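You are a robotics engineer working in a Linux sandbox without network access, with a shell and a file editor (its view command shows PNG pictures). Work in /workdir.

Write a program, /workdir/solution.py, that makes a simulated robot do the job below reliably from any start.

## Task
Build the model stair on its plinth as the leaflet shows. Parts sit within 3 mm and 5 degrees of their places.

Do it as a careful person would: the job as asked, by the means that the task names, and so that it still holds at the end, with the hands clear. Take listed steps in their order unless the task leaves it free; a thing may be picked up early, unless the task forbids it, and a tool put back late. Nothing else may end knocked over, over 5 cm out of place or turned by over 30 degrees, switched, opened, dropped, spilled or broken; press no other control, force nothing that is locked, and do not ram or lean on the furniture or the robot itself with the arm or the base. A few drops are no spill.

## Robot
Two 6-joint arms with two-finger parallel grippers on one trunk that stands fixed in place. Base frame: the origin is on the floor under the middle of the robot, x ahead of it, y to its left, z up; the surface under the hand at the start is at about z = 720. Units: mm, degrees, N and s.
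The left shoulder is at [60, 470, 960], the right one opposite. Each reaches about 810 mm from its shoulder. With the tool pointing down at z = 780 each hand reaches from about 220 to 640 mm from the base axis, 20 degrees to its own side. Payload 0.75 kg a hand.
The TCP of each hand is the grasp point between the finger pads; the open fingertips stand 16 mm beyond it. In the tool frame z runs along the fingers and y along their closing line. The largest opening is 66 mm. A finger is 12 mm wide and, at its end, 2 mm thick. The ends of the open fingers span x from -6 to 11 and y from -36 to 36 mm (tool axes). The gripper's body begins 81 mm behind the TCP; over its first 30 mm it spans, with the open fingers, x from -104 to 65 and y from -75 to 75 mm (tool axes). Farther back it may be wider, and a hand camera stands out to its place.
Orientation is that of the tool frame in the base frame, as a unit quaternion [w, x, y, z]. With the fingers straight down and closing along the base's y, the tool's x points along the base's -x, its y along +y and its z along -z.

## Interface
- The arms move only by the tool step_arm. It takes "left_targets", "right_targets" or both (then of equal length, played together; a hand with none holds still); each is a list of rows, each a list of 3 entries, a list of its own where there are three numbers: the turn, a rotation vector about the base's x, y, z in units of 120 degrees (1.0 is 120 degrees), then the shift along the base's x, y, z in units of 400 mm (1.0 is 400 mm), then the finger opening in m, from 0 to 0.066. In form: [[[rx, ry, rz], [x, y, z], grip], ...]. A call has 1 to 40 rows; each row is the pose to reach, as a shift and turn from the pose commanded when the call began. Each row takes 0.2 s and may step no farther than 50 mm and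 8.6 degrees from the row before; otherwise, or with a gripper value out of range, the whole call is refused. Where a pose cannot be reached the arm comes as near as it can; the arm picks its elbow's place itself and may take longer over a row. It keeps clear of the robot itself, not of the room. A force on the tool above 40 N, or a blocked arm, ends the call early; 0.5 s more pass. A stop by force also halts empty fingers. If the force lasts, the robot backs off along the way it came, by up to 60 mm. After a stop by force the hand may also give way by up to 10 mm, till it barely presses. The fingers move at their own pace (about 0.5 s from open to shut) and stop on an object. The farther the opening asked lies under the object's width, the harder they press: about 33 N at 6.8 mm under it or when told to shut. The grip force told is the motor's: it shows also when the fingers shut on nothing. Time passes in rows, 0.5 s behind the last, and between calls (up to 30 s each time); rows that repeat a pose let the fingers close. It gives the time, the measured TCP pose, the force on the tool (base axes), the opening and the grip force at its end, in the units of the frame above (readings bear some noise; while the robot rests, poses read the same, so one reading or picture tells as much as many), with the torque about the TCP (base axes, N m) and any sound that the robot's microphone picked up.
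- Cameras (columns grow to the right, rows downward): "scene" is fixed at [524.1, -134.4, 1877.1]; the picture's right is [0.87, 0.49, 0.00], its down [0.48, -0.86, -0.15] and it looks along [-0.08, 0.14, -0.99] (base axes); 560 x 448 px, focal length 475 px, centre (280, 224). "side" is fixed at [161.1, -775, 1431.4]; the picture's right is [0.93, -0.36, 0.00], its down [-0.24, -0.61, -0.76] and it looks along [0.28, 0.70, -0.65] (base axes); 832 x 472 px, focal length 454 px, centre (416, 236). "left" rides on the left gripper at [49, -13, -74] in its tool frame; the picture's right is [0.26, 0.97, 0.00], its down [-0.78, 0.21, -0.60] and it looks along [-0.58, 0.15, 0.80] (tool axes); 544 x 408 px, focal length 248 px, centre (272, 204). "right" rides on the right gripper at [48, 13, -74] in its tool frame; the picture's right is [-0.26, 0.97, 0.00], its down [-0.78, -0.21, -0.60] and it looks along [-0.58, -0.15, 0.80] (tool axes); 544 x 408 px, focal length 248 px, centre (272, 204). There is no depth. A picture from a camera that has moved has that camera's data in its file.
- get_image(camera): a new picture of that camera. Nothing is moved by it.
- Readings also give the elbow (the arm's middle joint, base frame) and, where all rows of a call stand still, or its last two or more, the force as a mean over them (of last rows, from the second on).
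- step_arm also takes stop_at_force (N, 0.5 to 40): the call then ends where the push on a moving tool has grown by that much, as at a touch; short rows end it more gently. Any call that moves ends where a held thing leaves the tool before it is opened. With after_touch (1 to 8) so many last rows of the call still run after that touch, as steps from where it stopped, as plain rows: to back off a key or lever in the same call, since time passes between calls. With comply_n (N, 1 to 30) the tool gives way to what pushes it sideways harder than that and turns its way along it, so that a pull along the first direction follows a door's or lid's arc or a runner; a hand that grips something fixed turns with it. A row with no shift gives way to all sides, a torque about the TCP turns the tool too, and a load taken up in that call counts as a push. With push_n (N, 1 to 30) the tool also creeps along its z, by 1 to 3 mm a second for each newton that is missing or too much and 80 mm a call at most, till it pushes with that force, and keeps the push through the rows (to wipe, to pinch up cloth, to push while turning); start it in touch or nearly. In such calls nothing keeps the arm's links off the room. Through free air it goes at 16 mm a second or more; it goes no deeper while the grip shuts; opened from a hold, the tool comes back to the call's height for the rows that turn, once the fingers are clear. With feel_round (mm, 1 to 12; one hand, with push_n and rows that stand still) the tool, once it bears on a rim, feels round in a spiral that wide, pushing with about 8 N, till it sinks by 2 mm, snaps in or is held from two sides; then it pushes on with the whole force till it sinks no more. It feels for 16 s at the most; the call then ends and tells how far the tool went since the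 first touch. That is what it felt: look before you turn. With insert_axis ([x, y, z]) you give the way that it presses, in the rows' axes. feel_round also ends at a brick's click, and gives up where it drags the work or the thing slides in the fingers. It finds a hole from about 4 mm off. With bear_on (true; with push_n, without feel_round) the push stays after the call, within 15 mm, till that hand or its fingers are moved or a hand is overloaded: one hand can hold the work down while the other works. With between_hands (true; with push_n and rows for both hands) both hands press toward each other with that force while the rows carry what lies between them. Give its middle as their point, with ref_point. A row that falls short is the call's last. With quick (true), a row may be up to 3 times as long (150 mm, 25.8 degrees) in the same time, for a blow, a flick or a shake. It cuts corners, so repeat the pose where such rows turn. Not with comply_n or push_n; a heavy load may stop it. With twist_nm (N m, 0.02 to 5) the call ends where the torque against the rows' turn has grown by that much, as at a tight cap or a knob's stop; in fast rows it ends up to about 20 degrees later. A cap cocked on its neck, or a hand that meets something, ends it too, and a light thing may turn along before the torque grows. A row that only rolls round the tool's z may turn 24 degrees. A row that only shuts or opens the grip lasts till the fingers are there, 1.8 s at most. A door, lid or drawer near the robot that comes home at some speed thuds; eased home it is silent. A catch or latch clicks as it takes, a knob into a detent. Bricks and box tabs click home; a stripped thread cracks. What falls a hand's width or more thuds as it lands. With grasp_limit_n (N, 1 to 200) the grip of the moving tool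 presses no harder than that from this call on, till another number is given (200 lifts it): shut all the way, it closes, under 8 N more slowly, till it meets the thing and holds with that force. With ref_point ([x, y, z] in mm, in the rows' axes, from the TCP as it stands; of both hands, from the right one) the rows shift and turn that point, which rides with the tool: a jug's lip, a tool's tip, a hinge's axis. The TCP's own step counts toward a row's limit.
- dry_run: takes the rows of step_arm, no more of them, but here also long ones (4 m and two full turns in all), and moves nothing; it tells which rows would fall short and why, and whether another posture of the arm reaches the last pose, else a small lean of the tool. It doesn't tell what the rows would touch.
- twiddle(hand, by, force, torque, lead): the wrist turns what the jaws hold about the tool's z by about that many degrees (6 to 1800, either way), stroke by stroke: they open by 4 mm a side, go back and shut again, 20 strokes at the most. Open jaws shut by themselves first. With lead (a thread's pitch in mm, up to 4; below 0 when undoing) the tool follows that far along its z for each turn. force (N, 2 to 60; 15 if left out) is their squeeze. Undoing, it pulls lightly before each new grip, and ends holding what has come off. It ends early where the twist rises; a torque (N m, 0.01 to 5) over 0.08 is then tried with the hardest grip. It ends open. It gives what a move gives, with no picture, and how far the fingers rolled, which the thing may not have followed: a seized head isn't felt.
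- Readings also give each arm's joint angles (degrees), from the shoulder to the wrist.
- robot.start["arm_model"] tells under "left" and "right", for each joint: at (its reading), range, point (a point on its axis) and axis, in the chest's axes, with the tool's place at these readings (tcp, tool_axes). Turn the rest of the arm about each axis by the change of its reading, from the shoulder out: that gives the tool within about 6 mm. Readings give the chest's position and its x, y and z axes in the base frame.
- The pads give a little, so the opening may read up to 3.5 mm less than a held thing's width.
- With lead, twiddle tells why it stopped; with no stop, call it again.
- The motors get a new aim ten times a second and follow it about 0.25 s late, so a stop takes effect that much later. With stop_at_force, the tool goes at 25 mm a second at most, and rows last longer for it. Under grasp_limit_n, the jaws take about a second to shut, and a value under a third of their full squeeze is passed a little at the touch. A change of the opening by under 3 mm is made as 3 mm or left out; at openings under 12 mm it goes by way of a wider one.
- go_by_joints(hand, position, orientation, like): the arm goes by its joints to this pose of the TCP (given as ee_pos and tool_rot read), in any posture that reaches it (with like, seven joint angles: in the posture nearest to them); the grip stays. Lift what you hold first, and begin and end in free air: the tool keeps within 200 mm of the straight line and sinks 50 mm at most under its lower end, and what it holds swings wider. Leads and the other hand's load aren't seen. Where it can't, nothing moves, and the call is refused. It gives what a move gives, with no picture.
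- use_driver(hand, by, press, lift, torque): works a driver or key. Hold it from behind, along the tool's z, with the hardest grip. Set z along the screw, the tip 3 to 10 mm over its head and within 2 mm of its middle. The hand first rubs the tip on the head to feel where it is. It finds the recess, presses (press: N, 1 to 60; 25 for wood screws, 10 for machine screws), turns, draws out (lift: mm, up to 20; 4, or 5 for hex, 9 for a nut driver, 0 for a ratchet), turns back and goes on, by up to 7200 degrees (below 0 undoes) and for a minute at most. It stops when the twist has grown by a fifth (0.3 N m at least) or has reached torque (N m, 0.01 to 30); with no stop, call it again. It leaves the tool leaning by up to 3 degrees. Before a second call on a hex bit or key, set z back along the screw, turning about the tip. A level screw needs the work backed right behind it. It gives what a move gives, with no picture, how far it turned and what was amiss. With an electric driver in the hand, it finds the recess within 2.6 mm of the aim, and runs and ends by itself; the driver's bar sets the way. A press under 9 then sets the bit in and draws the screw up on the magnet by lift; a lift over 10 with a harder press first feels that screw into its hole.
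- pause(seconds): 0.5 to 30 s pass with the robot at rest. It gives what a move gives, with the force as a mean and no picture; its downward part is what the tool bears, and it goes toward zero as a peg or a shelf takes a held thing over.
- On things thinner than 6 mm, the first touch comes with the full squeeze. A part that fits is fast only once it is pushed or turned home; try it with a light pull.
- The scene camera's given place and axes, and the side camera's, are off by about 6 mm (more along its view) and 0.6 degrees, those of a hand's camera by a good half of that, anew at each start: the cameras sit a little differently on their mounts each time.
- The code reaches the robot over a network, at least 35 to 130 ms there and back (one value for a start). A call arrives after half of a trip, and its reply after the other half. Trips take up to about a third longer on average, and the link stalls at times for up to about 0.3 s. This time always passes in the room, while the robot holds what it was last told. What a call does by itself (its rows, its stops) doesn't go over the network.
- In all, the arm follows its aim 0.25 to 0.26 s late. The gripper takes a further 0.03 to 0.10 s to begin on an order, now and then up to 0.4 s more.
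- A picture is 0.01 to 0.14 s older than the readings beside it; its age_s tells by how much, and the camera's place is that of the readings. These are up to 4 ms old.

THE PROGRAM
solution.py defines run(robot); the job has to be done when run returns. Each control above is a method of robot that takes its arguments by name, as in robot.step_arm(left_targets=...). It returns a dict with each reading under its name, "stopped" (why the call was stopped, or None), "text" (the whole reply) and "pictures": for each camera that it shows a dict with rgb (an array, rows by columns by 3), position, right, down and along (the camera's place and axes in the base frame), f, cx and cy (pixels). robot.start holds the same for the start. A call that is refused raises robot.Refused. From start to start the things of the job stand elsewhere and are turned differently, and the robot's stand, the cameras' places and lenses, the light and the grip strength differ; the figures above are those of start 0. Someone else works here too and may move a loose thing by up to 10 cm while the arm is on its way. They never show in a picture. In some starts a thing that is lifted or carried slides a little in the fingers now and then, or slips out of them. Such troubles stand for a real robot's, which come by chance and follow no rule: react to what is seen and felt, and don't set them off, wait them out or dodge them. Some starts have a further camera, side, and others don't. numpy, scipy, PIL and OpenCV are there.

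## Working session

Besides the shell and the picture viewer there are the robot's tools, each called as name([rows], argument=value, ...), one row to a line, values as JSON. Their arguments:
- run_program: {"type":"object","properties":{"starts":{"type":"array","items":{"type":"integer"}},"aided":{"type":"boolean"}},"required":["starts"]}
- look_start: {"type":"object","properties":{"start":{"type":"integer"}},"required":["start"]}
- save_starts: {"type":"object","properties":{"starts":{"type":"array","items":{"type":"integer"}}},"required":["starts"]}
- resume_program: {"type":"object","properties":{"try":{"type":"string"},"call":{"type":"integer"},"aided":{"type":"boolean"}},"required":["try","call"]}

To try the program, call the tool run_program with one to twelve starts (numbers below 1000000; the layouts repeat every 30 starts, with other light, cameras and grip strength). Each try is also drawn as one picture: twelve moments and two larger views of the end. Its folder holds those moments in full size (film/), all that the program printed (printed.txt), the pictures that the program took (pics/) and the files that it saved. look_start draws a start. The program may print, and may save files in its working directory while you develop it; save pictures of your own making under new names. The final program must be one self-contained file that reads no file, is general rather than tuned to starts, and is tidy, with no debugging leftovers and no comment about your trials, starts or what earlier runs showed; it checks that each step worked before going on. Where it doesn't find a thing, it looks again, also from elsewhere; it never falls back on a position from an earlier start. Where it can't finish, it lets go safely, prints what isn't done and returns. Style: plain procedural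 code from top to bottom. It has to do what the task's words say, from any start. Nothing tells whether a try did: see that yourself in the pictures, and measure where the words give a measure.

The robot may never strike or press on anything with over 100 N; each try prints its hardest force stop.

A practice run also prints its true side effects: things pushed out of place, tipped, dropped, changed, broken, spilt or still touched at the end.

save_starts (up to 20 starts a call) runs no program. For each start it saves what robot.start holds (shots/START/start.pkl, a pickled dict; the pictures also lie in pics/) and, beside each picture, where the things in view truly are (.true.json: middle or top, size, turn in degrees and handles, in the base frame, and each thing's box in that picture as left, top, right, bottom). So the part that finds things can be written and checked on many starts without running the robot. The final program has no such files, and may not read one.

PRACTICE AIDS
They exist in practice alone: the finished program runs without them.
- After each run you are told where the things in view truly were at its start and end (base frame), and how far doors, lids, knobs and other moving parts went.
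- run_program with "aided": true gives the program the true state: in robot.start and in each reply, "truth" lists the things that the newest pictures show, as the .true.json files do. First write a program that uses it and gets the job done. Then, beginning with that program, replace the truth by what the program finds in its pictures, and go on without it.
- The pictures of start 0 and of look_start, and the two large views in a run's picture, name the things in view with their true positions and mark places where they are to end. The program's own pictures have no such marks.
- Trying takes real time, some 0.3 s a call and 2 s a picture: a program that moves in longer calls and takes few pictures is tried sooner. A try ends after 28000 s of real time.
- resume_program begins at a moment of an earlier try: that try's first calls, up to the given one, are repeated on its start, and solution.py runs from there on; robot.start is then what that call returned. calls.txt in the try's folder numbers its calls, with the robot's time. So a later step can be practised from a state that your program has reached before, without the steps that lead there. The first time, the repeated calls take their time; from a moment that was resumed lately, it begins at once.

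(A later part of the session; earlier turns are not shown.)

```bash
cd /workdir && ls && wc -l src/*.py devhook.py && cat src/a_geom.py src/b_arm.py
```

```text
__pycache__
ba.py
build.py
dev.py
devhook.py
geo.py
lg.sh
mont.py
old
olddev.py
pics
plot.py
runs
sh.py
shots
shw.py
solution.py
src
start0
tmp
x.txt
xlib.py
  217 src/a_geom.py
  210 src/b_arm.py
  164 src/c_kit.py
  200 src/d_see.py
  243 src/e_plan.py
  252 src/f_look.py
  269 src/g_job.py
   71 devhook.py
 1626 total
"""Builds the model stair with two arms, guided by the hand cameras. Lengths are in mm, angles in degrees."""
import os; os.environ["OMP_NUM_THREADS"] = os.environ["OPENBLAS_NUM_THREADS"] = "1"  #D
import cv2
import numpy as np
from scipy.linalg import block_diag
from scipy.sparse.csgraph import dijkstra
from scipy.spatial import ConvexHull
from scipy.spatial.distance import cdist
from scipy.spatial.transform import Rotation

# ---------------------------------------------------------------- rigid frames

EX, EY, EZ = np.eye(3)
CROSS = np.cross(np.eye(3), np.eye(3)[:, None]).reshape(3, 9)


def turn(vector):
    K = (np.radians(vector) @ CROSS).reshape(np.shape(vector) + (3,))
    angle = np.radians(size(vector))[..., None, None] + 1e-12
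    return np.eye(3) + np.sin(angle) / angle * K + 2 * (np.sin(angle / 2) / angle) ** 2 * (K @ K)


def turn_of(R):
    R = R[..., :3, :3]
    return np.degrees(Rotation.from_matrix(R.reshape(-1, 3, 3)).as_rotvec()).reshape(R.shape[:-1])


def frame(p=(0, 0, 0), R=np.eye(3)):
    p = np.asarray(p, float)
    T = np.zeros(np.broadcast_shapes(p.shape[:-1], R.shape[:-2]) + (4, 4))
    T[..., :3, :3], T[..., :3, 3], T[..., 3, 3] = R, p, 1
    return T


def spin(axis, angle):
    return frame(R=turn(np.multiply.outer(angle, axis)))


def inverse(T):
    R = np.swapaxes(T[..., :3, :3], -1, -2)
    return frame(-(R @ T[..., :3, 3:])[..., 0], R)


def carry(T, points):
    points = np.asarray(points, float)
    if points.ndim == 1:
        return T[..., :3, :3] @ points + T[..., :3, 3]
    return points @ np.swapaxes(T[..., :3, :3], -1, -2) + T[..., None, :3, 3]


def motion(x, pivot=np.zeros(3)):
    """The rigid motion that turns by x[3:] about pivot and shifts by x[:3]."""
    R = turn(x[..., 3:])
    return frame(pivot + x[..., :3] - R @ pivot, R)


def gap(A, B, pivot=None):
    """The shift and turn, about pivot (B's origin if left out), that take frame B to frame A."""
    pivot = B[:3, 3] if pivot is None else pivot
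    M = A @ inverse(B)
    return np.concatenate([carry(M, pivot) - pivot, turn_of(M)], -1)


def unit(v):
    return v / (np.linalg.norm(v, axis=-1, keepdims=True) + 1e-12)


def size(v):
    return np.linalg.norm(v, axis=-1)


def variances(*deviations):
    return np.diag(np.square(np.array(deviations, float)))


# ---------------------------------------------------------------- solid shapes and their edges

BENCH, WHITE, OAK, WALNUT, BOARD, HOLE, BLACK, PAPER = range(8)


def hull(corners, stuff):
    """A convex piece from its corners: its bounding planes and its edges."""
    corners = np.array(corners, float)
    planes = ConvexHull(corners).equations
    planes = planes[np.unique(np.round(planes, 4) + 0.0, axis=0, return_index=True)[1]]
    on = np.abs(corners @ planes[:, :3].T + planes[:, 3]) < 0.02
    edges = [(corners[i], corners[j]) for i in range(len(corners)) for j in range(i) if (on[i] & on[j]).sum() > 1]
    return dict(planes=planes, edges=edges, stuff=stuff, corners=corners)


def corners_of(x0, x1, y0, y1, z0, z1):
    return [(x, y, z) for x in (x0, x1) for y in (y0, y1) for z in {z0, z1}]


def blocks(boxes, stuff, cuts=()):
    """Convex pieces that fill boxes (x0, x1, y0, y1, z0, z1) less the boxes in cuts."""
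    boxes = [np.reshape(b, (3, 2)).astype(float) for b in boxes]
    for cut in cuts:
        cut, kept = np.reshape(cut, (3, 2)), []
        for b in boxes:
            if (np.minimum(b[:, 1], cut[:, 1]) - np.maximum(b[:, 0], cut[:, 0]) < 1e-6).any():
                kept.append(b)
                continue
            for axis in (2, 1, 0):
                for side, sign in ((0, 1), (1, -1)):
                    if sign * (cut[axis, side] - b[axis, side]) > 1e-6:
                        kept.append(b.copy())
                        kept[-1][axis, 1 - side] = b[axis, side] = cut[axis, side]
        boxes = kept
    return [hull(corners_of(*b.ravel()), stuff) for b in boxes]


def thinned(points, spacing):
    """The indices of one point from each occupied cell of a grid."""
    return np.sort(np.unique(np.round(points / spacing + 0.13), axis=0, return_index=True)[1])


def shape(pieces, lathes=(), holes=(), step=2.5):
    """A thing's shape. Lathes are (x, y, [(z, radius), ...], stuff), holes (x, y, z, radius), both upright."""
    edges = [edge for piece in pieces for edge in piece['edges']]
    pieces, rounds = list(pieces), []
    ring = [(np.cos(a), np.sin(a)) for a in np.arange(8) * np.pi / 4]
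    for x, y, profile, stuff in lathes:
        for (z0, r0), (z1, r1) in zip(profile, profile[1:]):
            if z1 > z0:
                pieces.append(hull([(x + 0.96 * r * c, y + 0.96 * r * s, z) for z, r in ((z0, r0), (z1, r1))
                                    for c, s in ring], stuff))
                n = max(1, round(np.hypot(z1 - z0, r1 - r0) / step))
                rounds += [(x, y, z0 + (z1 - z0) * t, r0 + (r1 - r0) * t, (r1 - r0) / (z1 - z0), stuff)
                           for t in (np.arange(n) + 0.5) / n]
    count = max(len(p['planes']) for p in pieces)
    planes = np.array([np.vstack([p['planes']] + [p['planes'][:1]] * (count - len(p['planes']))) for p in pieces])
    lows, highs = (np.array([end(p['corners'], 0) for p in pieces]) for end in (np.min, np.max))
    form = dict(planes=planes, stuff=np.array([p['stuff'] for p in pieces]), lows=lows, highs=highs, low=lows.min(0),
                high=highs.max(0), rounds=np.reshape(rounds, (-1, 6)), corners=np.vstack([p['corners'] for p in pieces]),
                step=step)
    points, tangents = [np.zeros((0, 3))], [np.zeros((0, 3))]
    for a, b in edges:
        n = max(1, round(size(b - a) / step))
        points.append(a + np.outer((np.arange(n) + 0.5) / n, b - a))
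        tangents.append(np.tile(unit(b - a), (n, 1)))
    points, tangents = np.vstack(points), np.vstack(tangents)
    u = unit(np.cross(tangents, [0.31, 0.57, 0.76]))
    v = np.cross(tangents, u)
    filled = sum((depth_in(form, points + 0.1 * (u * np.cos(a) + v * np.sin(a))) > 0).astype(int)
                 for a in np.arange(16) * np.pi / 8 + 0.1)
    keep = np.flatnonzero((filled > 0) & (filled < 16) & (filled != 8))
    keep = keep[thinned(points[keep], step / 2)]
    rims = np.reshape([(x + r * np.cos(a), y + r * np.sin(a), z, -np.sin(a), np.cos(a), 0)
                       for x, y, z, r in holes for a in np.arange(12) * np.pi / 6], (-1, 6))
    form.update(points=np.vstack([points[keep], rims[:, :3]]), tangents=np.vstack([tangents[keep], rims[:, 3:]]),
                rim=np.arange(len(keep) + len(rims)) >= len(keep))
    return form


def heights_over(form, points):
    """How far each point (in the shape's frame) lies outside the farthest plane of each piece."""
    planes = form['planes']
    return ((points @ planes[..., :3].reshape(-1, 3).T).reshape(len(points), *planes.shape[:2]) + planes[..., 3]).max(2)


def depth_in(form, points):
    return -heights_over(form, points).min(1)


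def skin_of(form, spacing):
    """Points that stand for a shape when it is moved among others."""
    axes = [np.linspace(a, b, int((b - a) / (2 * spacing)) + 2) for a, b in zip(form['low'], form['high'])]
    inner = np.stack(np.meshgrid(*axes), -1).reshape(-1, 3)
    points = np.vstack([form['corners'], form['points'], form['rounds'][:, :3], inner[depth_in(form, inner) > -0.1]])
    return points[thinned(points, spacing)]


def room(balls, radii, bodies, enough=30.0):
    """For each set of balls (set by ball by 3) its least distance from the bodies, up to enough."""
    points, radii = balls.reshape(-1, 3), np.broadcast_to(radii, balls.shape[:-1]).ravel()
    least, near_each = np.full(len(points), float(enough)), radii + enough
    low, high = (points - near_each[:, None]).min(0), (points + near_each[:, None]).max(0)
    for form, T in bodies:
        middle, half = carry(T, (form['low'] + form['high']) / 2), np.abs(T[:3, :3]) @ (form['high'] - form['low']) / 2
        if (middle - half > high).any() or (middle + half < low).any():
            continue
        near = np.flatnonzero(np.abs(points[:, 1] - middle[1]) < half[1] + near_each)
        for axis in (0, 2):
            near = near[np.abs(points[near, axis] - middle[axis]) < half[axis] + near_each[near]]
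        local = (points[near] - T[:3, 3]) @ T[:3, :3]
        rough = size(np.maximum(np.maximum(form['low'] - local, local - form['high']), 0)) - radii[near]
        keep = rough < np.maximum(least.reshape(len(balls), -1).min(1)[near // balls.shape[1]], 0)
        near, local = near[keep], local[keep]
        if len(near):
            boxed = size(np.maximum(np.maximum(form['lows'] - local[:, None], local[:, None] - form['highs']), 0))
            apart = np.maximum(heights_over(form, local), np.where(boxed > 0, boxed, -99)).min(1)
            least[near] = np.minimum(least[near], apart - radii[near])
    return least.reshape(len(balls), -1).min(1)


def cast(bodies, origin, rays):
    """Where rays from origin first meet a body: the multiple of each ray, the stuff and the face's normal."""
    reach, stuff, normal = np.full(len(rays), 1e6), np.full(len(rays), BENCH), np.tile(EZ, (len(rays), 1))
    for form, T in bodies:
        o, d = (origin - T[:3, 3]) @ T[:3, :3], rays @ T[:3, :3] + 1e-9
        a, b = (form['low'] - o) / d, (form['high'] - o) / d
        near = np.flatnonzero(np.maximum(np.minimum(a, b).max(1), 0) < np.minimum(np.maximum(a, b).min(1), reach))
        if not len(near):
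            continue
        planes = form['planes']
        slope = (d[near] @ planes[..., :3].reshape(-1, 3).T).reshape(len(near), *planes.shape[:2])
        t = -(planes[..., :3] @ o + planes[..., 3]) / slope
        entries = np.where(slope < 0, t, -1e9)
        enter = entries.max(2)
        enter[(enter > np.where(slope > 0, t, 1e9).min(2)) | (enter < 0)] = 1e7
        piece, rows = enter.argmin(1), np.arange(len(near))
        first = enter[rows, piece] < reach[near]
        rows, piece, near = rows[first], piece[first], near[first]
        reach[near], stuff[near] = enter[rows, piece], form['stuff'][piece]
        normal[near] = planes[piece, entries[rows, piece].argmax(1), :3] @ T[:3, :3].T
    return reach, stuff, normal
# ---------------------------------------------------------------- the arms
# Joint angles are waist, shoulder, elbow and three of the wrist, each counted about +z or +y of its link.

SHOULDERS = dict(left=(60, 470, 960), right=(60, -470, 960))
LOWEST, HIGHEST = np.array([-150, -70, 24, -166, 10, -166]), np.array([150, 66, 170, 166, 112, 166])
PLAY, SOFTNESS = np.array([0.12, 0.2, 0.14, 0.09, 0.11, 0.08]), np.array([0, 1, 0.8, 4.4, 1.7, 0])
LEVERS = np.array([11, 11, 9, 3.5, 4.5, 2.5])
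ARM_DOUBT = variances(1.2, 1, 1, 3, 3, 3, 14, 14, 10, 0.5, 0.5, 0.7, 1, 1, 1, 0.4, 0.4, 0.4, 0.5, 0.5, 0.5, 0.12, 0.12, 0.12)
WIDEST = 66


def links_of(q):
    """The frames of upper arm, forearm and tool, seen from the shoulder."""
    waist, shoulder, elbow, roll, pitch, twist = np.moveaxis(q, -1, 0)
    upper = spin(EZ, waist) @ spin(EY, shoulder)
    fore = upper @ frame((60, 0, 300)) @ spin(EY, elbow)
    return upper, fore, fore @ frame(300 * EZ) @ spin(EZ, roll) @ spin(EY, pitch) @ spin(EZ, twist) @ frame(199.7 * EZ)


def joints_of(T):
    """The joint angles for tool frames seen from the shoulder; what is out of reach gives a straight elbow."""
    x, y, z = np.moveaxis(carry(T, -199.7 * EZ), -1, 0)
    upper, crook = np.hypot(60, 300), np.arctan2(60, 300)
    bend = np.arccos(np.clip((x * x + y * y + z * z - upper ** 2 - 300 ** 2) / (600 * upper), -1, 1))
    lean = np.arctan2(np.hypot(x, y), z) - np.arctan2(300 * np.sin(bend), upper + 300 * np.cos(bend))
    waist = np.arctan2(y, x)
    R = (spin(EY, -np.degrees(lean + bend)) @ spin(EZ, -np.degrees(waist)) @ T)[..., :3, :3]
    return np.degrees(np.stack([waist, lean - crook, bend + crook, np.arctan2(R[..., 1, 2], R[..., 0, 2]),
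                                np.arccos(np.clip(R[..., 2, 2], -1, 1)), np.arctan2(R[..., 2, 1], -R[..., 2, 0])], -1))


def leeway(q):
    return np.minimum(q - LOWEST, HIGHEST - q).min(-1)


def tool_at(arm, q, errors=None):
    """Where the tool truly is at joint readings q.

    The errors are six joint offsets and the shifts and turns of the shoulder, of the tool, and of the tool just here."""
    e = arm['errors'] if errors is None else errors
    return arm['base'] @ motion(e[..., 6:12]) @ links_of(q + e[..., :6])[2] @ motion(e[..., 12:18] + e[..., 18:])


def joints_for(arm, T):
    e = arm['errors']
    return joints_of(inverse(arm['base'] @ motion(e[6:12])) @ T @ inverse(motion(e[12:18] + e[18:]))) - e[:6]


def tool(arm):
    return tool_at(arm, arm['q'])


def finger_shape(side, whole):
    tip, heel = corners_of(-1.6, 8.5, 0, 1.9, 16, 16), corners_of(-19.5, 18.1, 5.1, 24.1, -33.3, -33.3)
    knuckle = corners_of(-26, 30.5, 6, 27, -52, -42) + corners_of(-21, 22, 8.5, 28, -57, -57)
    pieces = [tip + heel, heel + knuckle, corners_of(-20.6, 20.3, 8.5, 27.5, -81, -57)]
    return shape([hull(np.multiply(p, (1, side, 1)), BLACK) for p in pieces[:3 if whole else 1]], step=3 if whole else 1.5)


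def palm_shape(side):
    return shape(blocks([(-23, 26, -75, 75, -112, -81), (-36, 36, -60, 60, -114, -107), (-40, 25, -28, 28, -215, -112),
                         (45, 66, 13 * side - 12, 13 * side + 12, -92, -70), (-112, -62, -23, 23, -137, -93),
                         (-70, -36, -15, 15, -150, -115)], BLACK), step=8)


FINGERS = {side: finger_shape(side, True) for side in (1, -1)}
BLADES = {side: finger_shape(side, False) for side in (1, -1)}
PALMS = dict(left=palm_shape(-1), right=palm_shape(1))
UPPER_ARM = shape(blocks([(-30, 30, -36, 36, -30, 330), (30, 90, -36, 36, 265, 335)], BLACK), step=20)
FOREARM = shape(blocks([(-32, 32, -36, 36, -30, 325)], BLACK), step=20)
FINGER_SKIN = skin_of(FINGERS[1], 6)
PALM_SKINS = {name: skin_of(form, 14) for name, form in PALMS.items()}
UPPER_SKIN, FORE_SKIN = skin_of(UPPER_ARM, 35), skin_of(FOREARM, 30)


def finger_points(opening):
    """Points on both fingers in the tool frame, for one opening or for each of several."""
    one = FINGER_SKIN + np.multiply.outer(opening, EY / 2)[..., None, :]
    return np.concatenate([one, one * (1, -1, 1)], -2)


def hand_bodies(name, T, opening):
    return [(FINGERS[side], T @ frame(side * opening / 2 * EY)) for side in (1, -1)] + [(PALMS[name], T)]


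def limbs_at(arm, q):
    upper, fore, _ = links_of(q + arm['errors'][:6])
    base = arm['base'] @ motion(arm['errors'][6:12])
    return base @ upper, base @ fore


def arm_bodies(arm):
    upper, fore = limbs_at(arm, arm['q'])
    return hand_bodies(arm['name'], tool(arm), arm['width']) + [(UPPER_ARM, upper), (FOREARM, fore)]


def read_tool(reading, name):
    w, x, y, z = reading[name + '_tool_rot']
    return frame(np.subtract(reading[name + '_ee_pos'], SHOULDERS[name]), Rotation.from_quat([x, y, z, w]).as_matrix())


def camera_of(picture):
    axes = np.array([picture['right'], picture['down'], picture['along']]).T
    return frame(picture['position'], Rotation.from_matrix(axes).as_matrix())


def new_arm(start, name, errors, span):
    """All that is known of an arm; its errors are that span of the world's."""
    T = read_tool(start, name)
    mount = inverse(frame(SHOULDERS[name]) @ T) @ camera_of(start['pictures'][name])
    q = joints_of(T)
    return dict(name=name, base=frame(SHOULDERS[name]), q=q, aim=q, width=start[name + '_width'], opening=WIDEST,
                held=None, read_mount=mount, mount=mount, errors=errors[span], span=span,
                sag=np.zeros(6), play=np.zeros(6), heading=np.zeros(6))


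def take_readings(world, reply):
    """Notes where the arms are; the error that a tool has just where it stands fades as it moves on."""
    for name, arm in world['arms'].items():
        q, local = joints_of(read_tool(reply, name)), slice(arm['span'].stop - 6, arm['span'].stop)
        kept = np.exp(-size((q - arm['q']) * LEVERS) / 150)
        world['errors'][local] *= kept
        world['doubt'][local] *= kept
        world['doubt'][:, local] *= kept
        world['doubt'][local, local] += (1 - kept ** 2) * ARM_DOUBT[18:, 18:]
        arm.update(q=q, width=reply[name + '_width'])
    return reply


def set_aim(world, arm, reading):
    """Commands the pose at which the arm stands, so that its aim is known from here on."""
    name = arm['name']
    arm['aim'] = arm['q']
    take_readings(world, world['robot'].go_by_joints(hand=name, position=reading[name + '_ee_pos'],
                                                     orientation=reading[name + '_tool_rot'],
                                                     like=reading[name + '_joint angles']))
    log('aim set', name, arm['aim'], arm['q'] - arm['aim'])  #D


def aim_for(arm, q, heading):
    """The aim that brings the joints to rest at q: it leads each by its sag and, the way it heads, by its friction."""
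    upper, fore, T = links_of(q)
    elbow, wrist, hand = fore[:3, 3], carry(fore, 300 * EZ), carry(T, -100 * EZ)
    moments = [0 * EZ, 7 * elbow + 10 * wrist + 11 * hand, 10 * wrist + 11 * hand - 21 * elbow] + [11 * (hand - wrist)] * 3
    axes = [EZ, upper[:3, 1], fore[:3, 1], fore[:3, 2], (fore @ spin(EZ, q[3]))[:3, 1], T[:3, 2]]
    sag = SOFTNESS * (np.cross(moments, EZ) * axes).sum(1) / 1e4
    return q + sag + arm['sag'] + heading * (PLAY + 0.55 * np.abs(sag) + arm['play'])


def steps_between(a, b, pace):
    """Joint angles that lead from a to b in rows of a length that goes with pace."""
    way = links_of(np.linspace(a, b, 25))[2]
    shift, twist = size(np.diff(way[:, :3, 3], axis=0)), size(turn_of(way[1:] @ inverse(way[:-1])))
    count = int(24 * max(shift.max() / 46, twist.max() / 8, np.abs(b - a).max() / 24 / 12) / pace) + 1
    return list(np.linspace(a, b, count + 1)[1:])


def send(world, arm, aims, **options):
    """Leads an arm's aim through joint angles; tells whether nothing stopped it."""
    rows = [row for a, b in zip([arm['aim']] + aims, aims) for row in steps_between(a, b, 1)]
    while rows:
        batch, rows = np.array(rows[:40]), rows[40:]
        steps = gap(links_of(batch)[2], links_of(arm['aim'])[2])
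        targets = [[list(step[3:] / 120), list(step[:3] / 400), arm['opening'] / 1000] for step in steps]
        reply = take_readings(world, world['robot'].step_arm(**{arm['name'] + '_targets': targets}, **options))
        arm['aim'] = batch[-1]
        if reply['stopped']:
            log('STOPPED', arm['name'], reply['stopped'], reply[arm['name'] + '_ft_force'], arm['width'])  #D
            set_aim(world, arm, reply)
            return False
    return True


def drive(world, arm, path, pace):
    """Takes the joints through path, and at its end lets go of the lead that their friction needs."""
    aims, heading = [], np.zeros(6)
    for a, b in zip([arm['q']] + list(path), path):
        turned = np.where(np.abs(b - a) * LEVERS > 0.25, np.sign(b - a), heading)
        aims += [aim_for(arm, q, turned) for q in [a] * (turned != heading).any().item() + steps_between(a, b, pace)]
        heading = turned
    arm['heading'], arm['start'] = heading, arm['q']
    return send(world, arm, aims + [aims[-1]] * 2 + [aim_for(arm, path[-1], 0)])


def learn(arm, goal):
    """Corrects the arm's leads by how far its last move missed the joint angles goal."""
    trace('drive', arm['name'], arm['start'], goal, arm['q'], arm['heading'], arm['sag'], arm['play'], arm['held'] and arm['held']['name'])  #D
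    miss = np.clip(goal - arm['q'], -0.5, 0.5) * (0.6, 0.6, 0.45, 0.4, 0.4, 0.4) * np.abs(arm['heading'])
    arm['sag'] = 0.97 * arm['sag'] + 0.75 * miss
    arm['play'] = 0.97 * arm['play'] + 0.25 * miss * arm['heading']


def glide(world, arm, T, pace=0.3, bearing=False):
    """Moves the tool in a straight line to T; with bearing, something may hold it up short of that."""
    begin = tool(arm)
    step = gap(T, begin)
    count = int(max(size(step[:3]) / 20, size(step[3:]) / 4)) + 1
    path = joints_for(arm, motion(np.outer(np.arange(1, count + 1) / count, step), begin[:3, 3]) @ begin)
    if leeway(path).min() < -6 or np.abs(np.diff(np.vstack([arm['q'], path]), axis=0)).max() > 40:
        return False
    if not drive(world, arm, path, pace):
        return False
    learn(arm, joints_for(arm, frame(bearing * (tool(arm) - T)[2, 3] * EZ) @ T))
    return True


def set_fingers(world, arm, opening):
    if opening != arm['opening']:
        arm['opening'] = opening
        send(world, arm, [arm['aim']] * 3)
```

```bash
cd /workdir && cat src/c_kit.py src/d_see.py
```

```text
# ---------------------------------------------------------------- the kit
# The bench frame has its origin on the bench top under the middle of the flight; the stair rises toward -y.

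GOING, RISE = 44, 30
PITCH = np.degrees(np.arctan2(RISE, GOING))
STEPS = range(4)


def plinth_shape():
    grooves = [(x - 7.15, x + 7.15, -88.1, 88.3, 12, 99) for x in (-42, 42)] + [(-42, 42, 78.7, 85.3, 14, 99)]
    base = blocks([(-72, 72, -157, 138, 0, 21.8)], WALNUT, grooves + [(34.85, 49.15, 101.85, 116.15, 5, 99)])
    walls = blocks([(-49.3, 49.3, -144.2, -88.1, 21.8, 134.2)], WHITE, [(-34.6, 34.6, -91.1, 0, 0, 999)])
    top = blocks([(-57, 57, -148, -88.5, 134.2, 141.8)], OAK,
                 [(-35, 35, -91.1, 0, 0, 999), (34.85, 49.15, -112.15, -97.85, 0, 999)])
    return shape(base + walls + top)


def string_shape(side):
    fronts, tops = [88 - GOING * k for k in STEPS], [32 + RISE * k for k in STEPS]
    slot = (2.1, 9) if side < 0 else (-9, -2.1)
    board = blocks([(-7.1, 7.1, y - GOING, y, 0, z) for y, z in zip(fronts, tops)], WHITE,
                   [(*slot, y - 9.15, y - 3.05, z - RISE, 999) for y, z in zip(fronts, tops)])
    dowels = [(0, y - 33.2, [(z, 2.4), (z + 4.8, 2.4), (z + 7.2, 1.4)], OAK) for y, z in zip(fronts, tops)]
    return shape(board, dowels, [(0, y - 19.7, z, 3.1) for y, z in zip(fronts, tops) if side > 0])


def tread_shape():
    board = blocks([(-57, 57, -24, 26.1, -4, 4), (-34.3, 34.3, -26.5, -24, -4, 4)], OAK)
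    return shape(board, holes=[(-42, -13.3, 4, 2.7), (42, -13.3, 4, 2.7), (42, 0.2, 4, 3.9)])


def post_shape(height, fork):
    return shape(blocks([(-9.9, 9.9, -9.9, 9.9, 0, height), (-6.9, 6.9, -6.9, 6.9, -16, 0)], OAK,
                        [(-4.4, 4.4, -20, 20, height - fork, 999)]))


def spindle_shape():
    profile = [(-20, 2), (-17, 3), (0, 3), (0, 6), (17, 6), (21, 4.9), (27, 5.4), (35, 6.1), (68, 4.4), (73, 5),
               (76, 4.5), (87, 4.3), (87, 3.1), (100, 2.9), (104, 1.9)]
    return shape([], [(0, 0, profile, WHITE)], step=2)


def rail_shape():
    """The handrail as it lies on the bench, its lower end toward +y."""
    level, slope = spin(EX, PITCH), np.tan(np.radians(PITCH))
    section = [(side * x, z) for side in (1, -1) for x, z in ((7.9, 0), (7.9, 12.5), (4, 17))]
    bar = hull([(x, end * 116.9 - z * slope, z) for x, z in section for end in (1, -1)], OAK)
    lower = hull(carry(frame((0, 116.9, 0)) @ level, corners_of(-4, 4, -1, 9, 1.7, 13.2)), OAK)
    upper = hull(carry(frame((0, -116.9, 0)) @ level, corners_of(-4, 4, -8.5, 1, 6.7, 19.3)), OAK)
    return shape([bar, lower, upper], step=2)


def cap_shape():
    base = hull(corners_of(-14.4, 14.4, -14.4, 14.4, 0, 10.4) + corners_of(-8.7, 8.7, -8.7, 8.7, 15.4, 15.4), OAK)
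    ball = [(24.1 + 9.5 * np.sin(a), 9.5 * np.cos(a)) for a in np.radians(np.linspace(-50, 85, 10))]
    return shape([base], [(0, 0, [(15.4, 6.1)] + ball, OAK)], step=1.5)


PLINTH = plinth_shape()
RACKS = [shape(blocks([box], BOARD)) for box in (
    (-18, 78, -413, -205, 0, 15.6), (-52, 52, 190, 342, 0, 11.8), (-197, -129, 95, 439, 0, 7.8),
    (-128, -92, -374, -214, 0, 23.7), (-183, -67, -451, -407, 0, 21.7))]
BENCH_TOP = shape(blocks([(-400, 430, -700, 700, -200, 0)], BENCH), step=200)
LEAFLET = shape([hull([(x, y, z) for y in (-210, 210) for x, z in ((0, 0), (150, 260), (200, 0))], PAPER)], step=8)
PAD = 3.4


def kind_of(form, stuff, pinches, turns, rests, ways, feet, step=10):
    """A kind of part with all the grasps on it.

    A pinch is (point, closing axis, width, how far the fingertips pass the point, cost); turns are those about z that
    leave the part the same, rests the turns in which it can lie. A way is (cost, poses) and leads into the part's place;
    its last but one pose is just short of touching. Feet are the points that have to meet the stair."""
    grasps, facts, ring = [], [], spin(EY, np.arange(0, 360, step))[:, None] @ spin(EZ, np.array([0, 180]))
    throat = np.linspace((PAD, 0, -10), (PAD, 0, -80), 15)
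    for point, closing, width, beyond, cost in pinches:
        across = frame(point, np.array([np.roll(closing, -1), closing, np.roll(closing, 1)]).T)
        T = across @ ring.reshape(-1, 4, 4) @ frame((-PAD, 0, beyond - 16))
        buried = (depth_in(form, carry(T, throat).reshape(-1, 3)) > 0).reshape(len(T), -1).sum(1)
        T, buried = T[buried < 8], buried[buried < 8]
        free = room(carry(T, np.vstack([finger_points(width + 4)] + list(PALM_SKINS.values()))), 0, [(form, np.eye(4))], 2)
        grasps += list(T[free > 0.5])
        facts += [(width, cost + 0.4 * count) for count in buried[free > 0.5]]
    turns = spin(EZ, np.arange(turns) * 360 / turns)
    widths, costs = np.tile(np.transpose(facts), len(turns))
    return dict(form=form, stuff=stuff, skin=skin_of(form, 7), grasps=(turns[:, None] @ grasps).reshape(-1, 4, 4),
                widths=widths, costs=costs, families=len(grasps), turns=turns, feet=np.array(feet, float),
                rests=[frame(R=turn(rest)) for rest in rests], ways=ways, middle=(form['low'] + form['high']) / 2)


def way_down(*offsets):
    """Poses at (y, z) from a part's place, and that place."""
    return [frame((0, y, z)) for y, z in offsets + ((0, 0),)]


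def string_kind(side):
    spots = [(70, 20), (50, 20), (25, 50), (5, 50), (-15, 80), (-34, 80), (-56, 110), (-74, 110), (-20, 60), (-58, 90),
             (-74, 60), (-74, 14), (-25, 14), (25, 14)]
    pinches = [((0, y, z), EX, 14.2, 4, abs(y + 21) / 35) for y, z in spots] + [((0, -66, z), EY, 44, 3, 2) for z in (114, 117)]
    tipped = [frame((0, 88, 0)) @ pose @ spin(EX, -5.5) @ frame((0, -88, 0)) for pose in way_down((8, 40), (0, 14))]
    return kind_of(string_shape(side), WHITE, pinches, 1, [(0, 0, 0), (0, 90, 0), (0, -90, 0), (90, 0, 0)],
                   [(0, way_down((12, 40), (1, 14))), (4, tipped)], [(0, 88, 0), (0, -88, 0)])


def riser_kind():
    pinches = [((x, 0, z), EY, 5.6, 4, abs(x) / 30 + (z > 9) / 2) for x in (-28, -14, 0, 14, 28) for z in (8, 11, -8)]
    pinches += [((x, 0, 0), EZ, 30, 1.2, 1) for x in (-30, 0, 30)]
    return kind_of(shape(blocks([(-39.5, 39.5, -2.8, 2.8, -15, 15)], WHITE), step=2), WHITE, pinches, 2,
                   [(0, 0, 0), (90, 0, 0)], [(0, way_down((4, 50), (0, 33)))], [(-39.5, 0, -15), (39.5, 0, -15)])


def tread_kind():
    pinches = [((side * x, 1, 0), EY, 50.1, 3.5, 1) for x in (55, 56.2, 57.4) for side in (1, -1)]
    pinches += [((x, -0.2, z), EY, 52.6, 0, cost) for x in (-22, 0, 22) for z, cost in ((-1.5, 0), (1.2, 1))]
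    pinches += [((x, y, 0), EZ, 8, 4, 1.5) for x, y in ((-48, 8), (48, 8), (0, 18), (0, -18))]
    straight = way_down((12, 36), (4, 14), (0, 10))
    ways = [(0, straight), (2, straight[:-1] + [frame(4.6 * EZ)])]
    return kind_of(tread_shape(), OAK, pinches, 1, [(0, 0, 0), (0, 180, 0)], ways,
                   [(-42, -13.3, -4), (42, -13.3, -4)])


def post_kind(height, fork):
    pinches = [((0, 0, z), axis, 19.8, 5, abs(z - 60) / 60) for z in (14, 40, 65, height - fork - 12) for axis in (EX, EY)]
    pinches += [((0, 0, height - 16), EX, 19.8, 5, 1)]
    return kind_of(post_shape(height, fork), OAK, pinches, 2, [(0, 0, 0), (90, 0, 0), (0, 90, 0)],
                   [(0, way_down((0, 42), (0, 19)))], [(0, 0, -16), (0, 0, 0)])


def spindle_kind():
    pinches = [((0, 0, z), EY, width, 4, abs(z - 35) / 80) for z, width in ((9, 12), (36, 12), (58, 10), (78, 9.5))]
    return kind_of(spindle_shape(), WHITE, pinches, 18, [(90, 0, 0)], [(0, way_down((0, 45), (0, 23)))],
                   [(0, 0, -20), (0, 0, 0)], 15)


def rail_kind():
    pinches = [((0, y, z), axis, width, 4, abs(y) / 50) for y in np.arange(-8, 9) * 13.4 - 2
               for z, axis, width in ((7, EX, 15.8), (8.5, EZ, 17))]
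    ways = [(0, [spin(EX, PITCH) @ pose @ spin(EX, -PITCH) for pose in way_down((0, 70), (0, 46))])]
    return kind_of(rail_shape(), OAK, pinches, 1, [(0, 0, 0), (0, 90, 0), (0, -90, 0), (0, 180, 0)], ways,
                   [(0, 120, 0), (0, -120, 0)])


def cap_kind():
    pinches = [((x, 0, 5.2), EY, 28.8, 3, abs(x) / 20) for x in (-8, 0, 8)]
    pinches += [((0, 0, 24.1), EY, 19, 4, 2)]
    return kind_of(cap_shape(), OAK, pinches, 4, [(0, 0, 0), (105, 0, 0)], [(0, way_down((0, 32), (0, 11)))],
                   [(10, 10, 0), (-10, -10, 0)])


def parts_list():
    """The parts in the leaflet's order: each with its place, and with its place in a rack unless it lies loose."""
    riser, tread, spindle, cap = riser_kind(), tread_kind(), spindle_kind(), cap_kind()
    rows = [('plain string', string_kind(-1), (-42, 0, 12), (0, -309, 6)),
            ('bored string', string_kind(1), (42, 0, 12), (60, -309, 6))]
    rows += [(f'riser {k + 1}', riser, (0, 81.9 - GOING * k, 29 + RISE * k), (0, 209 + 38 * k, 19)) for k in STEPS]
    rows += [(f'tread {k + 1}', tread, (0, 68.1 - GOING * k, 48 + RISE * k), None) for k in STEPS]
    rows += [('short post', post_kind(140, 42), (42, 109, 22), (-158, -429, 22)),
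             ('tall post', post_kind(156, 33), (42, -105, 142), (-92, -429, 22))]
    rows += [(f'spindle {k + 1}', spindle, (42, 68.3 - GOING * k, 52 + RISE * k), (-110, -234 - 40 * k, 24)) for k in STEPS]
    rows += [('handrail', rail_kind(), (42, 2, 184.3), None), ('lower cap', cap, (42, 109, 158), None),
             ('upper cap', cap, (42, -105, 294), None)]
    return [dict(name=name, kind=kind, place=frame(place) @ spin(EX, -PITCH * (name == 'handrail')), holder=None,
                 T=None if rack is None else frame(rack), racked=rack is not None, done=False)
            for name, kind, place, rack in rows]
# ---------------------------------------------------------------- matching shapes to pictures

# Brightness and redness (red less blue) of each stuff's upturned face.
TONES = np.array([(125, 3), (215, 0), (125, 90), (72, 42), (130, 50), (35, 12), (35, 0), (200, 0)], float)
REDNESS_WEIGHT = 1.3


def view_of(picture, camera):
    """A picture made ready for matching; camera is its believed frame."""
    rgb = picture['rgb'].astype(np.float32)
    tones = np.dstack([rgb.mean(2), REDNESS_WEIGHT * (rgb[..., 0] - rgb[..., 2])])
    return dict(rgb=picture['rgb'], tones=cv2.GaussianBlur(tones, (0, 0), 0.6), T=camera, f=picture['f'],
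                centre=np.array([picture['cx'], picture['cy']]) - 0.5, extent=np.array(rgb.shape[1::-1]))


def project(view, points):
    q = (points - view['T'][:3, 3]) @ view['T'][:3, :3]
    depth = np.maximum(q[..., 2], 1e-3)
    return q[..., :2] / depth[..., None] * view['f'] + view['centre'], depth


def rays_of(view, pixels):
    flat = (np.asarray(pixels, float) - view['centre']) / view['f']
    return np.concatenate([flat, np.ones(flat.shape[:-1] + (1,))], -1) @ view['T'][:3, :3].T


def outline(form, T, eye):
    """Points and tangents on a body's edges and, as seen from eye, on the outlines of its round pieces."""
    x, y, z, r, slope, stuff = form['rounds'].T
    o = carry(inverse(T), eye)
    cosine = (r + slope * (o[2] - z)) / (np.hypot(o[0] - x, o[1] - y) + 1e-9)
    points, tangents = [form['points']], [form['tangents']]
    inner, side = [np.where(form['rim'], HOLE, -1)], [np.cross(EZ, form['tangents'])]
    for sign in (1, -1):
        angle = np.arctan2(o[1] - y, o[0] - x) + sign * np.arccos(np.clip(cosine, -1, 1))
        c, s, seen = np.cos(angle), np.sin(angle), np.abs(cosine) < 0.97
        points.append(np.c_[x + r * c, y + r * s, z][seen])
        tangents.append(unit(np.c_[slope * c, slope * s, np.ones(len(c))])[seen])
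        inner.append(stuff[seen].astype(int))
        side.append(unit(np.c_[-c, -s, slope])[seen])
    R = T[:3, :3].T
    return carry(T, np.vstack(points)), np.vstack(tangents) @ R, np.concatenate(inner), np.vstack(side) @ R


def sight(view, wanted, others, screens=(), spacing=4.0, limit=1000):
    """The edges of the wanted bodies that the view should show, each with the change of tone expected across it.

    Others may hide them; screens are bodies known only roughly, near which nothing is taken."""
    eye, bodies = view['T'][:3, 3], list(wanted) + list(others)
    points, tangents, inner, side = map(np.concatenate, zip(*(outline(form, T, eye) for form, T in wanted)))
    pixels, depth = project(view, points)
    along = project(view, points + 0.5 * tangents)[0] - pixels
    inside = (pixels > 5).all(1) & (pixels < view['extent'] - 6).all(1)
    keep = np.flatnonzero((depth > 25) & inside & (size(along) * depth > 0.125 * view['f']))
    keep = keep[thinned(np.c_[pixels[keep], spacing * np.abs(unit(along[keep])), depth[keep]], spacing)]
    keep = keep[cast(bodies, eye, points[keep] - eye)[0] > 1 - 0.35 / depth[keep]]
    keep = keep[np.linspace(0, len(keep) - 1, min(len(keep), 2 * limit)).astype(int)]
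    for offset in ((0, 0), (5, 0), (-5, 0), (0, 5), (0, -5)) if screens else ():
        keep = keep[cast(screens, eye, rays_of(view, pixels[keep] + offset))[0] > depth[keep] + 12]
    points, tangents, inner, side, pixels, depth = (a[keep] for a in (points, tangents, inner, side, pixels, depth))
    across = unit(along[keep])[:, ::-1] * [-1, 1]
    inward = np.sign(((project(view, points + 0.3 * side)[0] - pixels) * across).sum(1))
    sides = []
    for sign in (-1, 1):
        reach, stuff, normal = cast(bodies + list(screens), eye, rays_of(view, pixels + sign * 0.7 * across))
        own = (inner >= 0) & (inward == sign)
        stuff[own], normal[own], reach[own] = inner[own], EX, depth[own]
        sides.append((stuff, normal, TONES[stuff] * (0.68 + 0.32 * np.maximum(normal[:, 2:], -0.5)), reach))
    (stuff_a, normal_a, tone_a, reach_a), (stuff_b, normal_b, tone_b, reach_b) = sides
    change = (tone_b - tone_a) * [1, REDNESS_WEIGHT]
    sure = (stuff_a != stuff_b) & (size(change) > 0.15 * (tone_a[:, 0] + tone_b[:, 0]))
    change = np.where(sure[:, None], change, (tone_a + tone_b) * [1, REDNESS_WEIGHT])
    keep = (stuff_a != stuff_b) | ((normal_a * normal_b).sum(1) < 0.9) | (np.abs(reach_b - reach_a) > 0.03 * depth)
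    keep = np.flatnonzero(keep)
    keep = keep[thinned(np.c_[pixels[keep], spacing * np.abs(across[keep]), spacing * sure[keep]], spacing)]
    keep = keep[np.linspace(0, len(keep) - 1, min(len(keep), limit)).astype(int)]
    return dict(view=view, points=points[keep], tangents=tangents[keep], across=across[keep], sure=sure[keep],
                change=unit(change[keep]), weight=np.where(sure[keep], 1, 0.25), stuffs=np.c_[stuff_a, stuff_b][keep])


def some(edges, keep):
    return {key: value if key == 'view' else value[keep] for key, value in edges.items()}


def strength_of(edges, steps):
    """How well changes of tone (edge by place by tone) agree with those expected: 0 to 1, and the contrast.

    Where both sides are of one stuff, only the brightness may change, either way."""
    bright, red = edges['change'].T[..., None]
    along, astray = steps[..., 0] * bright + steps[..., 1] * red, np.abs(steps[..., 1] * bright - steps[..., 0] * red)
    agree = np.maximum(np.where(edges['sure'][:, None], along, np.abs(along) - 1.5 * astray), 0)
    return agree ** 2 / (agree ** 2 + 0.12 ** 2), agree


def cross_sections(edges, M, reach):
    """The picture sampled across each edge once moved by M: pixels, directions, offsets, match and contrast."""
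    view, points = edges['view'], carry(M, edges['points'])
    pixels = project(view, points)[0]
    along = unit(project(view, points + 0.5 * edges['tangents'] @ M[:3, :3].T)[0] - pixels)
    across = along[:, ::-1] * [-1, 1]
    offsets = np.arange(-reach - 1, reach + 1.01, 0.5)
    tones = 0
    for slide in (-1.3, 0, 1.3):
        at = (pixels[:, None] + offsets[:, None] * across[:, None] + slide * along[:, None]).astype(np.float32)
        tones = tones + cv2.remap(view['tones'], at, None, cv2.INTER_LINEAR, borderMode=cv2.BORDER_REPLICATE) / 3
    level = cv2.blur(tones[..., 0], (13, 1), borderType=cv2.BORDER_REPLICATE)[:, 2:-2, None]
    return (pixels, across, offsets[2:-2], *strength_of(edges, (tones[:, 4:] - tones[:, :-4]) / (level + 25)))


def peaks_of(offsets, match, contrast):
    """The local maxima of each cross-section: their exact offsets and their match (0 elsewhere)."""
    before, here, after = contrast[:, :-2], contrast[:, 1:-1], contrast[:, 2:]
    peak = (here > before) & (here >= after)
    shift = np.where(peak, 0.25 * (before - after) / np.minimum(before - 2 * here + after, -1e-9), 0)
    return offsets[1:-1] + shift, np.where(peak, match[:, 1:-1], 0)


def slopes_of(view, points, across, pivot):
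    """How far points move along across (pixels) for each mm of shift and each degree of turn about pivot."""
    R = view['T'][:3, :3]
    q = (points - view['T'][:3, 3]) @ R
    q[:, 2] = np.maximum(q[:, 2], 5)
    pull = np.c_[across, -(across * q[:, :2]).sum(1) / q[:, 2]] * (view['f'] / q[:, 2:]) @ R.T
    return np.c_[pull, np.radians(np.cross(points - pivot, pull))]


def settle(sets, pivot, spread, start=np.zeros(6), widths=(2.0, 1.3, 0.8), mean=np.zeros(6)):
    """The rigid motion of the edges in sets that fits their pictures best.

    spread is the covariance of that motion's shift and turn about pivot, beforehand, about mean.
    Gives the shift and turn, their covariance, and how well the edges match: 0 to 1."""
    x, belief, trust = start, np.linalg.inv(spread), np.concatenate([edges['weight'] for edges in sets])
    for width in widths:
        M, lines = motion(x, pivot), []
        for edges in sets:
            _, across, offsets, match, contrast = cross_sections(edges, M, np.ceil(2.5 * width + 1))
            slopes = slopes_of(edges['view'], carry(M, edges['points']), across, pivot + x[:3])
            lines.append((slopes, *peaks_of(offsets, match, contrast)))
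        slopes, places, match = map(np.concatenate, zip(*lines))
        step = np.zeros(6)
        for _ in range(4):
            near = match * np.exp(-0.5 * ((places - (slopes @ step)[:, None]) / width) ** 2)
            weight = near.sum(1)
            aim = (near * places).sum(1) / (weight + 1e-9)
            weight = weight / (weight + 0.3) * trust ** min(0.7 * width, 2) / (2 * width) ** 2
            total = belief + slopes.T @ (slopes * weight[:, None])
            step = np.linalg.solve(total, slopes.T @ (weight * aim) - belief @ (x - mean))
        x = np.r_[x[:3] + step[:3], turn_of(turn(step[3:]) @ turn(x[3:]))]
    return x, np.linalg.inv(total), np.average(near.max(1), weights=trust)


def scan(edges, pivot, trials, blur):
    """A rough match, summed over the edges, for each of their trial shifts and turns."""
    view, total, scores = edges['view'], edges['weight'].sum(), []
    edges = some(edges, np.sort(np.argsort(np.arange(len(edges['weight'])) * 0.618 % 1 / edges['weight'])[:250]))
    soft = cv2.GaussianBlur(view['tones'], (0, 0), blur)
    field = np.dstack([cv2.Sobel(soft, -1, 1, 0), cv2.Sobel(soft, -1, 0, 1)]) * (0.2 * blur) / (soft[..., :1] + 25)
    for chunk in np.array_split(trials, len(trials) // 400 + 1):
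        M = motion(chunk, pivot)
        pixels = project(view, carry(M, edges['points']))[0]
        along = unit(project(view, carry(M, edges['points'] + 0.5 * edges['tangents']))[0] - pixels)
        at = sampled(field, pixels)
        steps = at[..., 2:] * along[..., :1] - at[..., :2] * along[..., 1:]
        scores.append(np.average(strength_of(edges, steps.transpose(1, 0, 2))[0], 0, edges['weight']))
    return total * np.concatenate(scores)


def seek(sets, pivot, spread, trials=None):
    """settle, where the edges may lie too far from their places for that alone: from the best of many trial motions."""
    root, chance = np.linalg.cholesky(spread).T, np.random.default_rng(0)
    few = [(edges['view'], edges['points'][::len(edges['points']) // 12 + 1]) for edges in sets]
    span = np.sqrt(((spots_of(few, pivot, 0.1 * root) - spots_of(few, pivot, np.zeros(6))) ** 2).sum((0, 2)).mean()) * 10
    if span < 1.5:
        return settle(sets, pivot, spread)
    if trials is None:
        trials = chance.normal(size=(int(min(3000, 30 * span ** 2)), 6)) @ root * 1.25
    for blur, count, width in ((min(5, 1 + span / 5), 24, 0.3), (min(3, 1 + span / 10), 10, 0.12), (1.5, 4, 0)):
        scores, places, best = sum(scan(edges, pivot, trials, blur) for edges in sets), spots_of(few, pivot, trials), []
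        for _ in range(count):
            best.append(scores.argmax())
            scores[size(places - places[best[-1]]).mean(1) < 1.5 * blur] -= 1e4
        near = chance.normal(size=(int(np.clip(5 * span, 12, 70)), 1, 6)) @ root * width * min(1, 25 / span)
        starts, trials = trials[best], np.vstack([trials[best], (trials[best] + near).reshape(-1, 6)])
    results = [settle(sets, pivot, spread, start, (4.0, 3.0, 2.0, 1.3, 0.8)) for start in [np.zeros(6), *starts]]
    total = sum(edges['weight'].sum() for edges in sets)
    return max(results + [settle(sets, pivot, spread)], key=lambda r: total * r[2] - r[0] @ np.linalg.solve(spread, r[0]))


def spots_of(few, pivot, x):
    return np.concatenate([project(view, carry(motion(x, pivot), points))[0] for view, points in few], -2)


def sampled(field, pixels):
    return cv2.remap(field, np.clip(pixels, -9, 9999).astype(np.float32), None, cv2.INTER_LINEAR)


def grid(*spans):
    """Trial motions: every combination of six (half range, step) spans; 0 for one that stays fixed."""
    axes = [np.arange(-(s[0] // s[1]), s[0] // s[1] + 1) * s[1] if s else [0.0] for s in spans]
    return np.stack(np.meshgrid(*axes, indexing='ij'), -1).reshape(-1, 6)
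```

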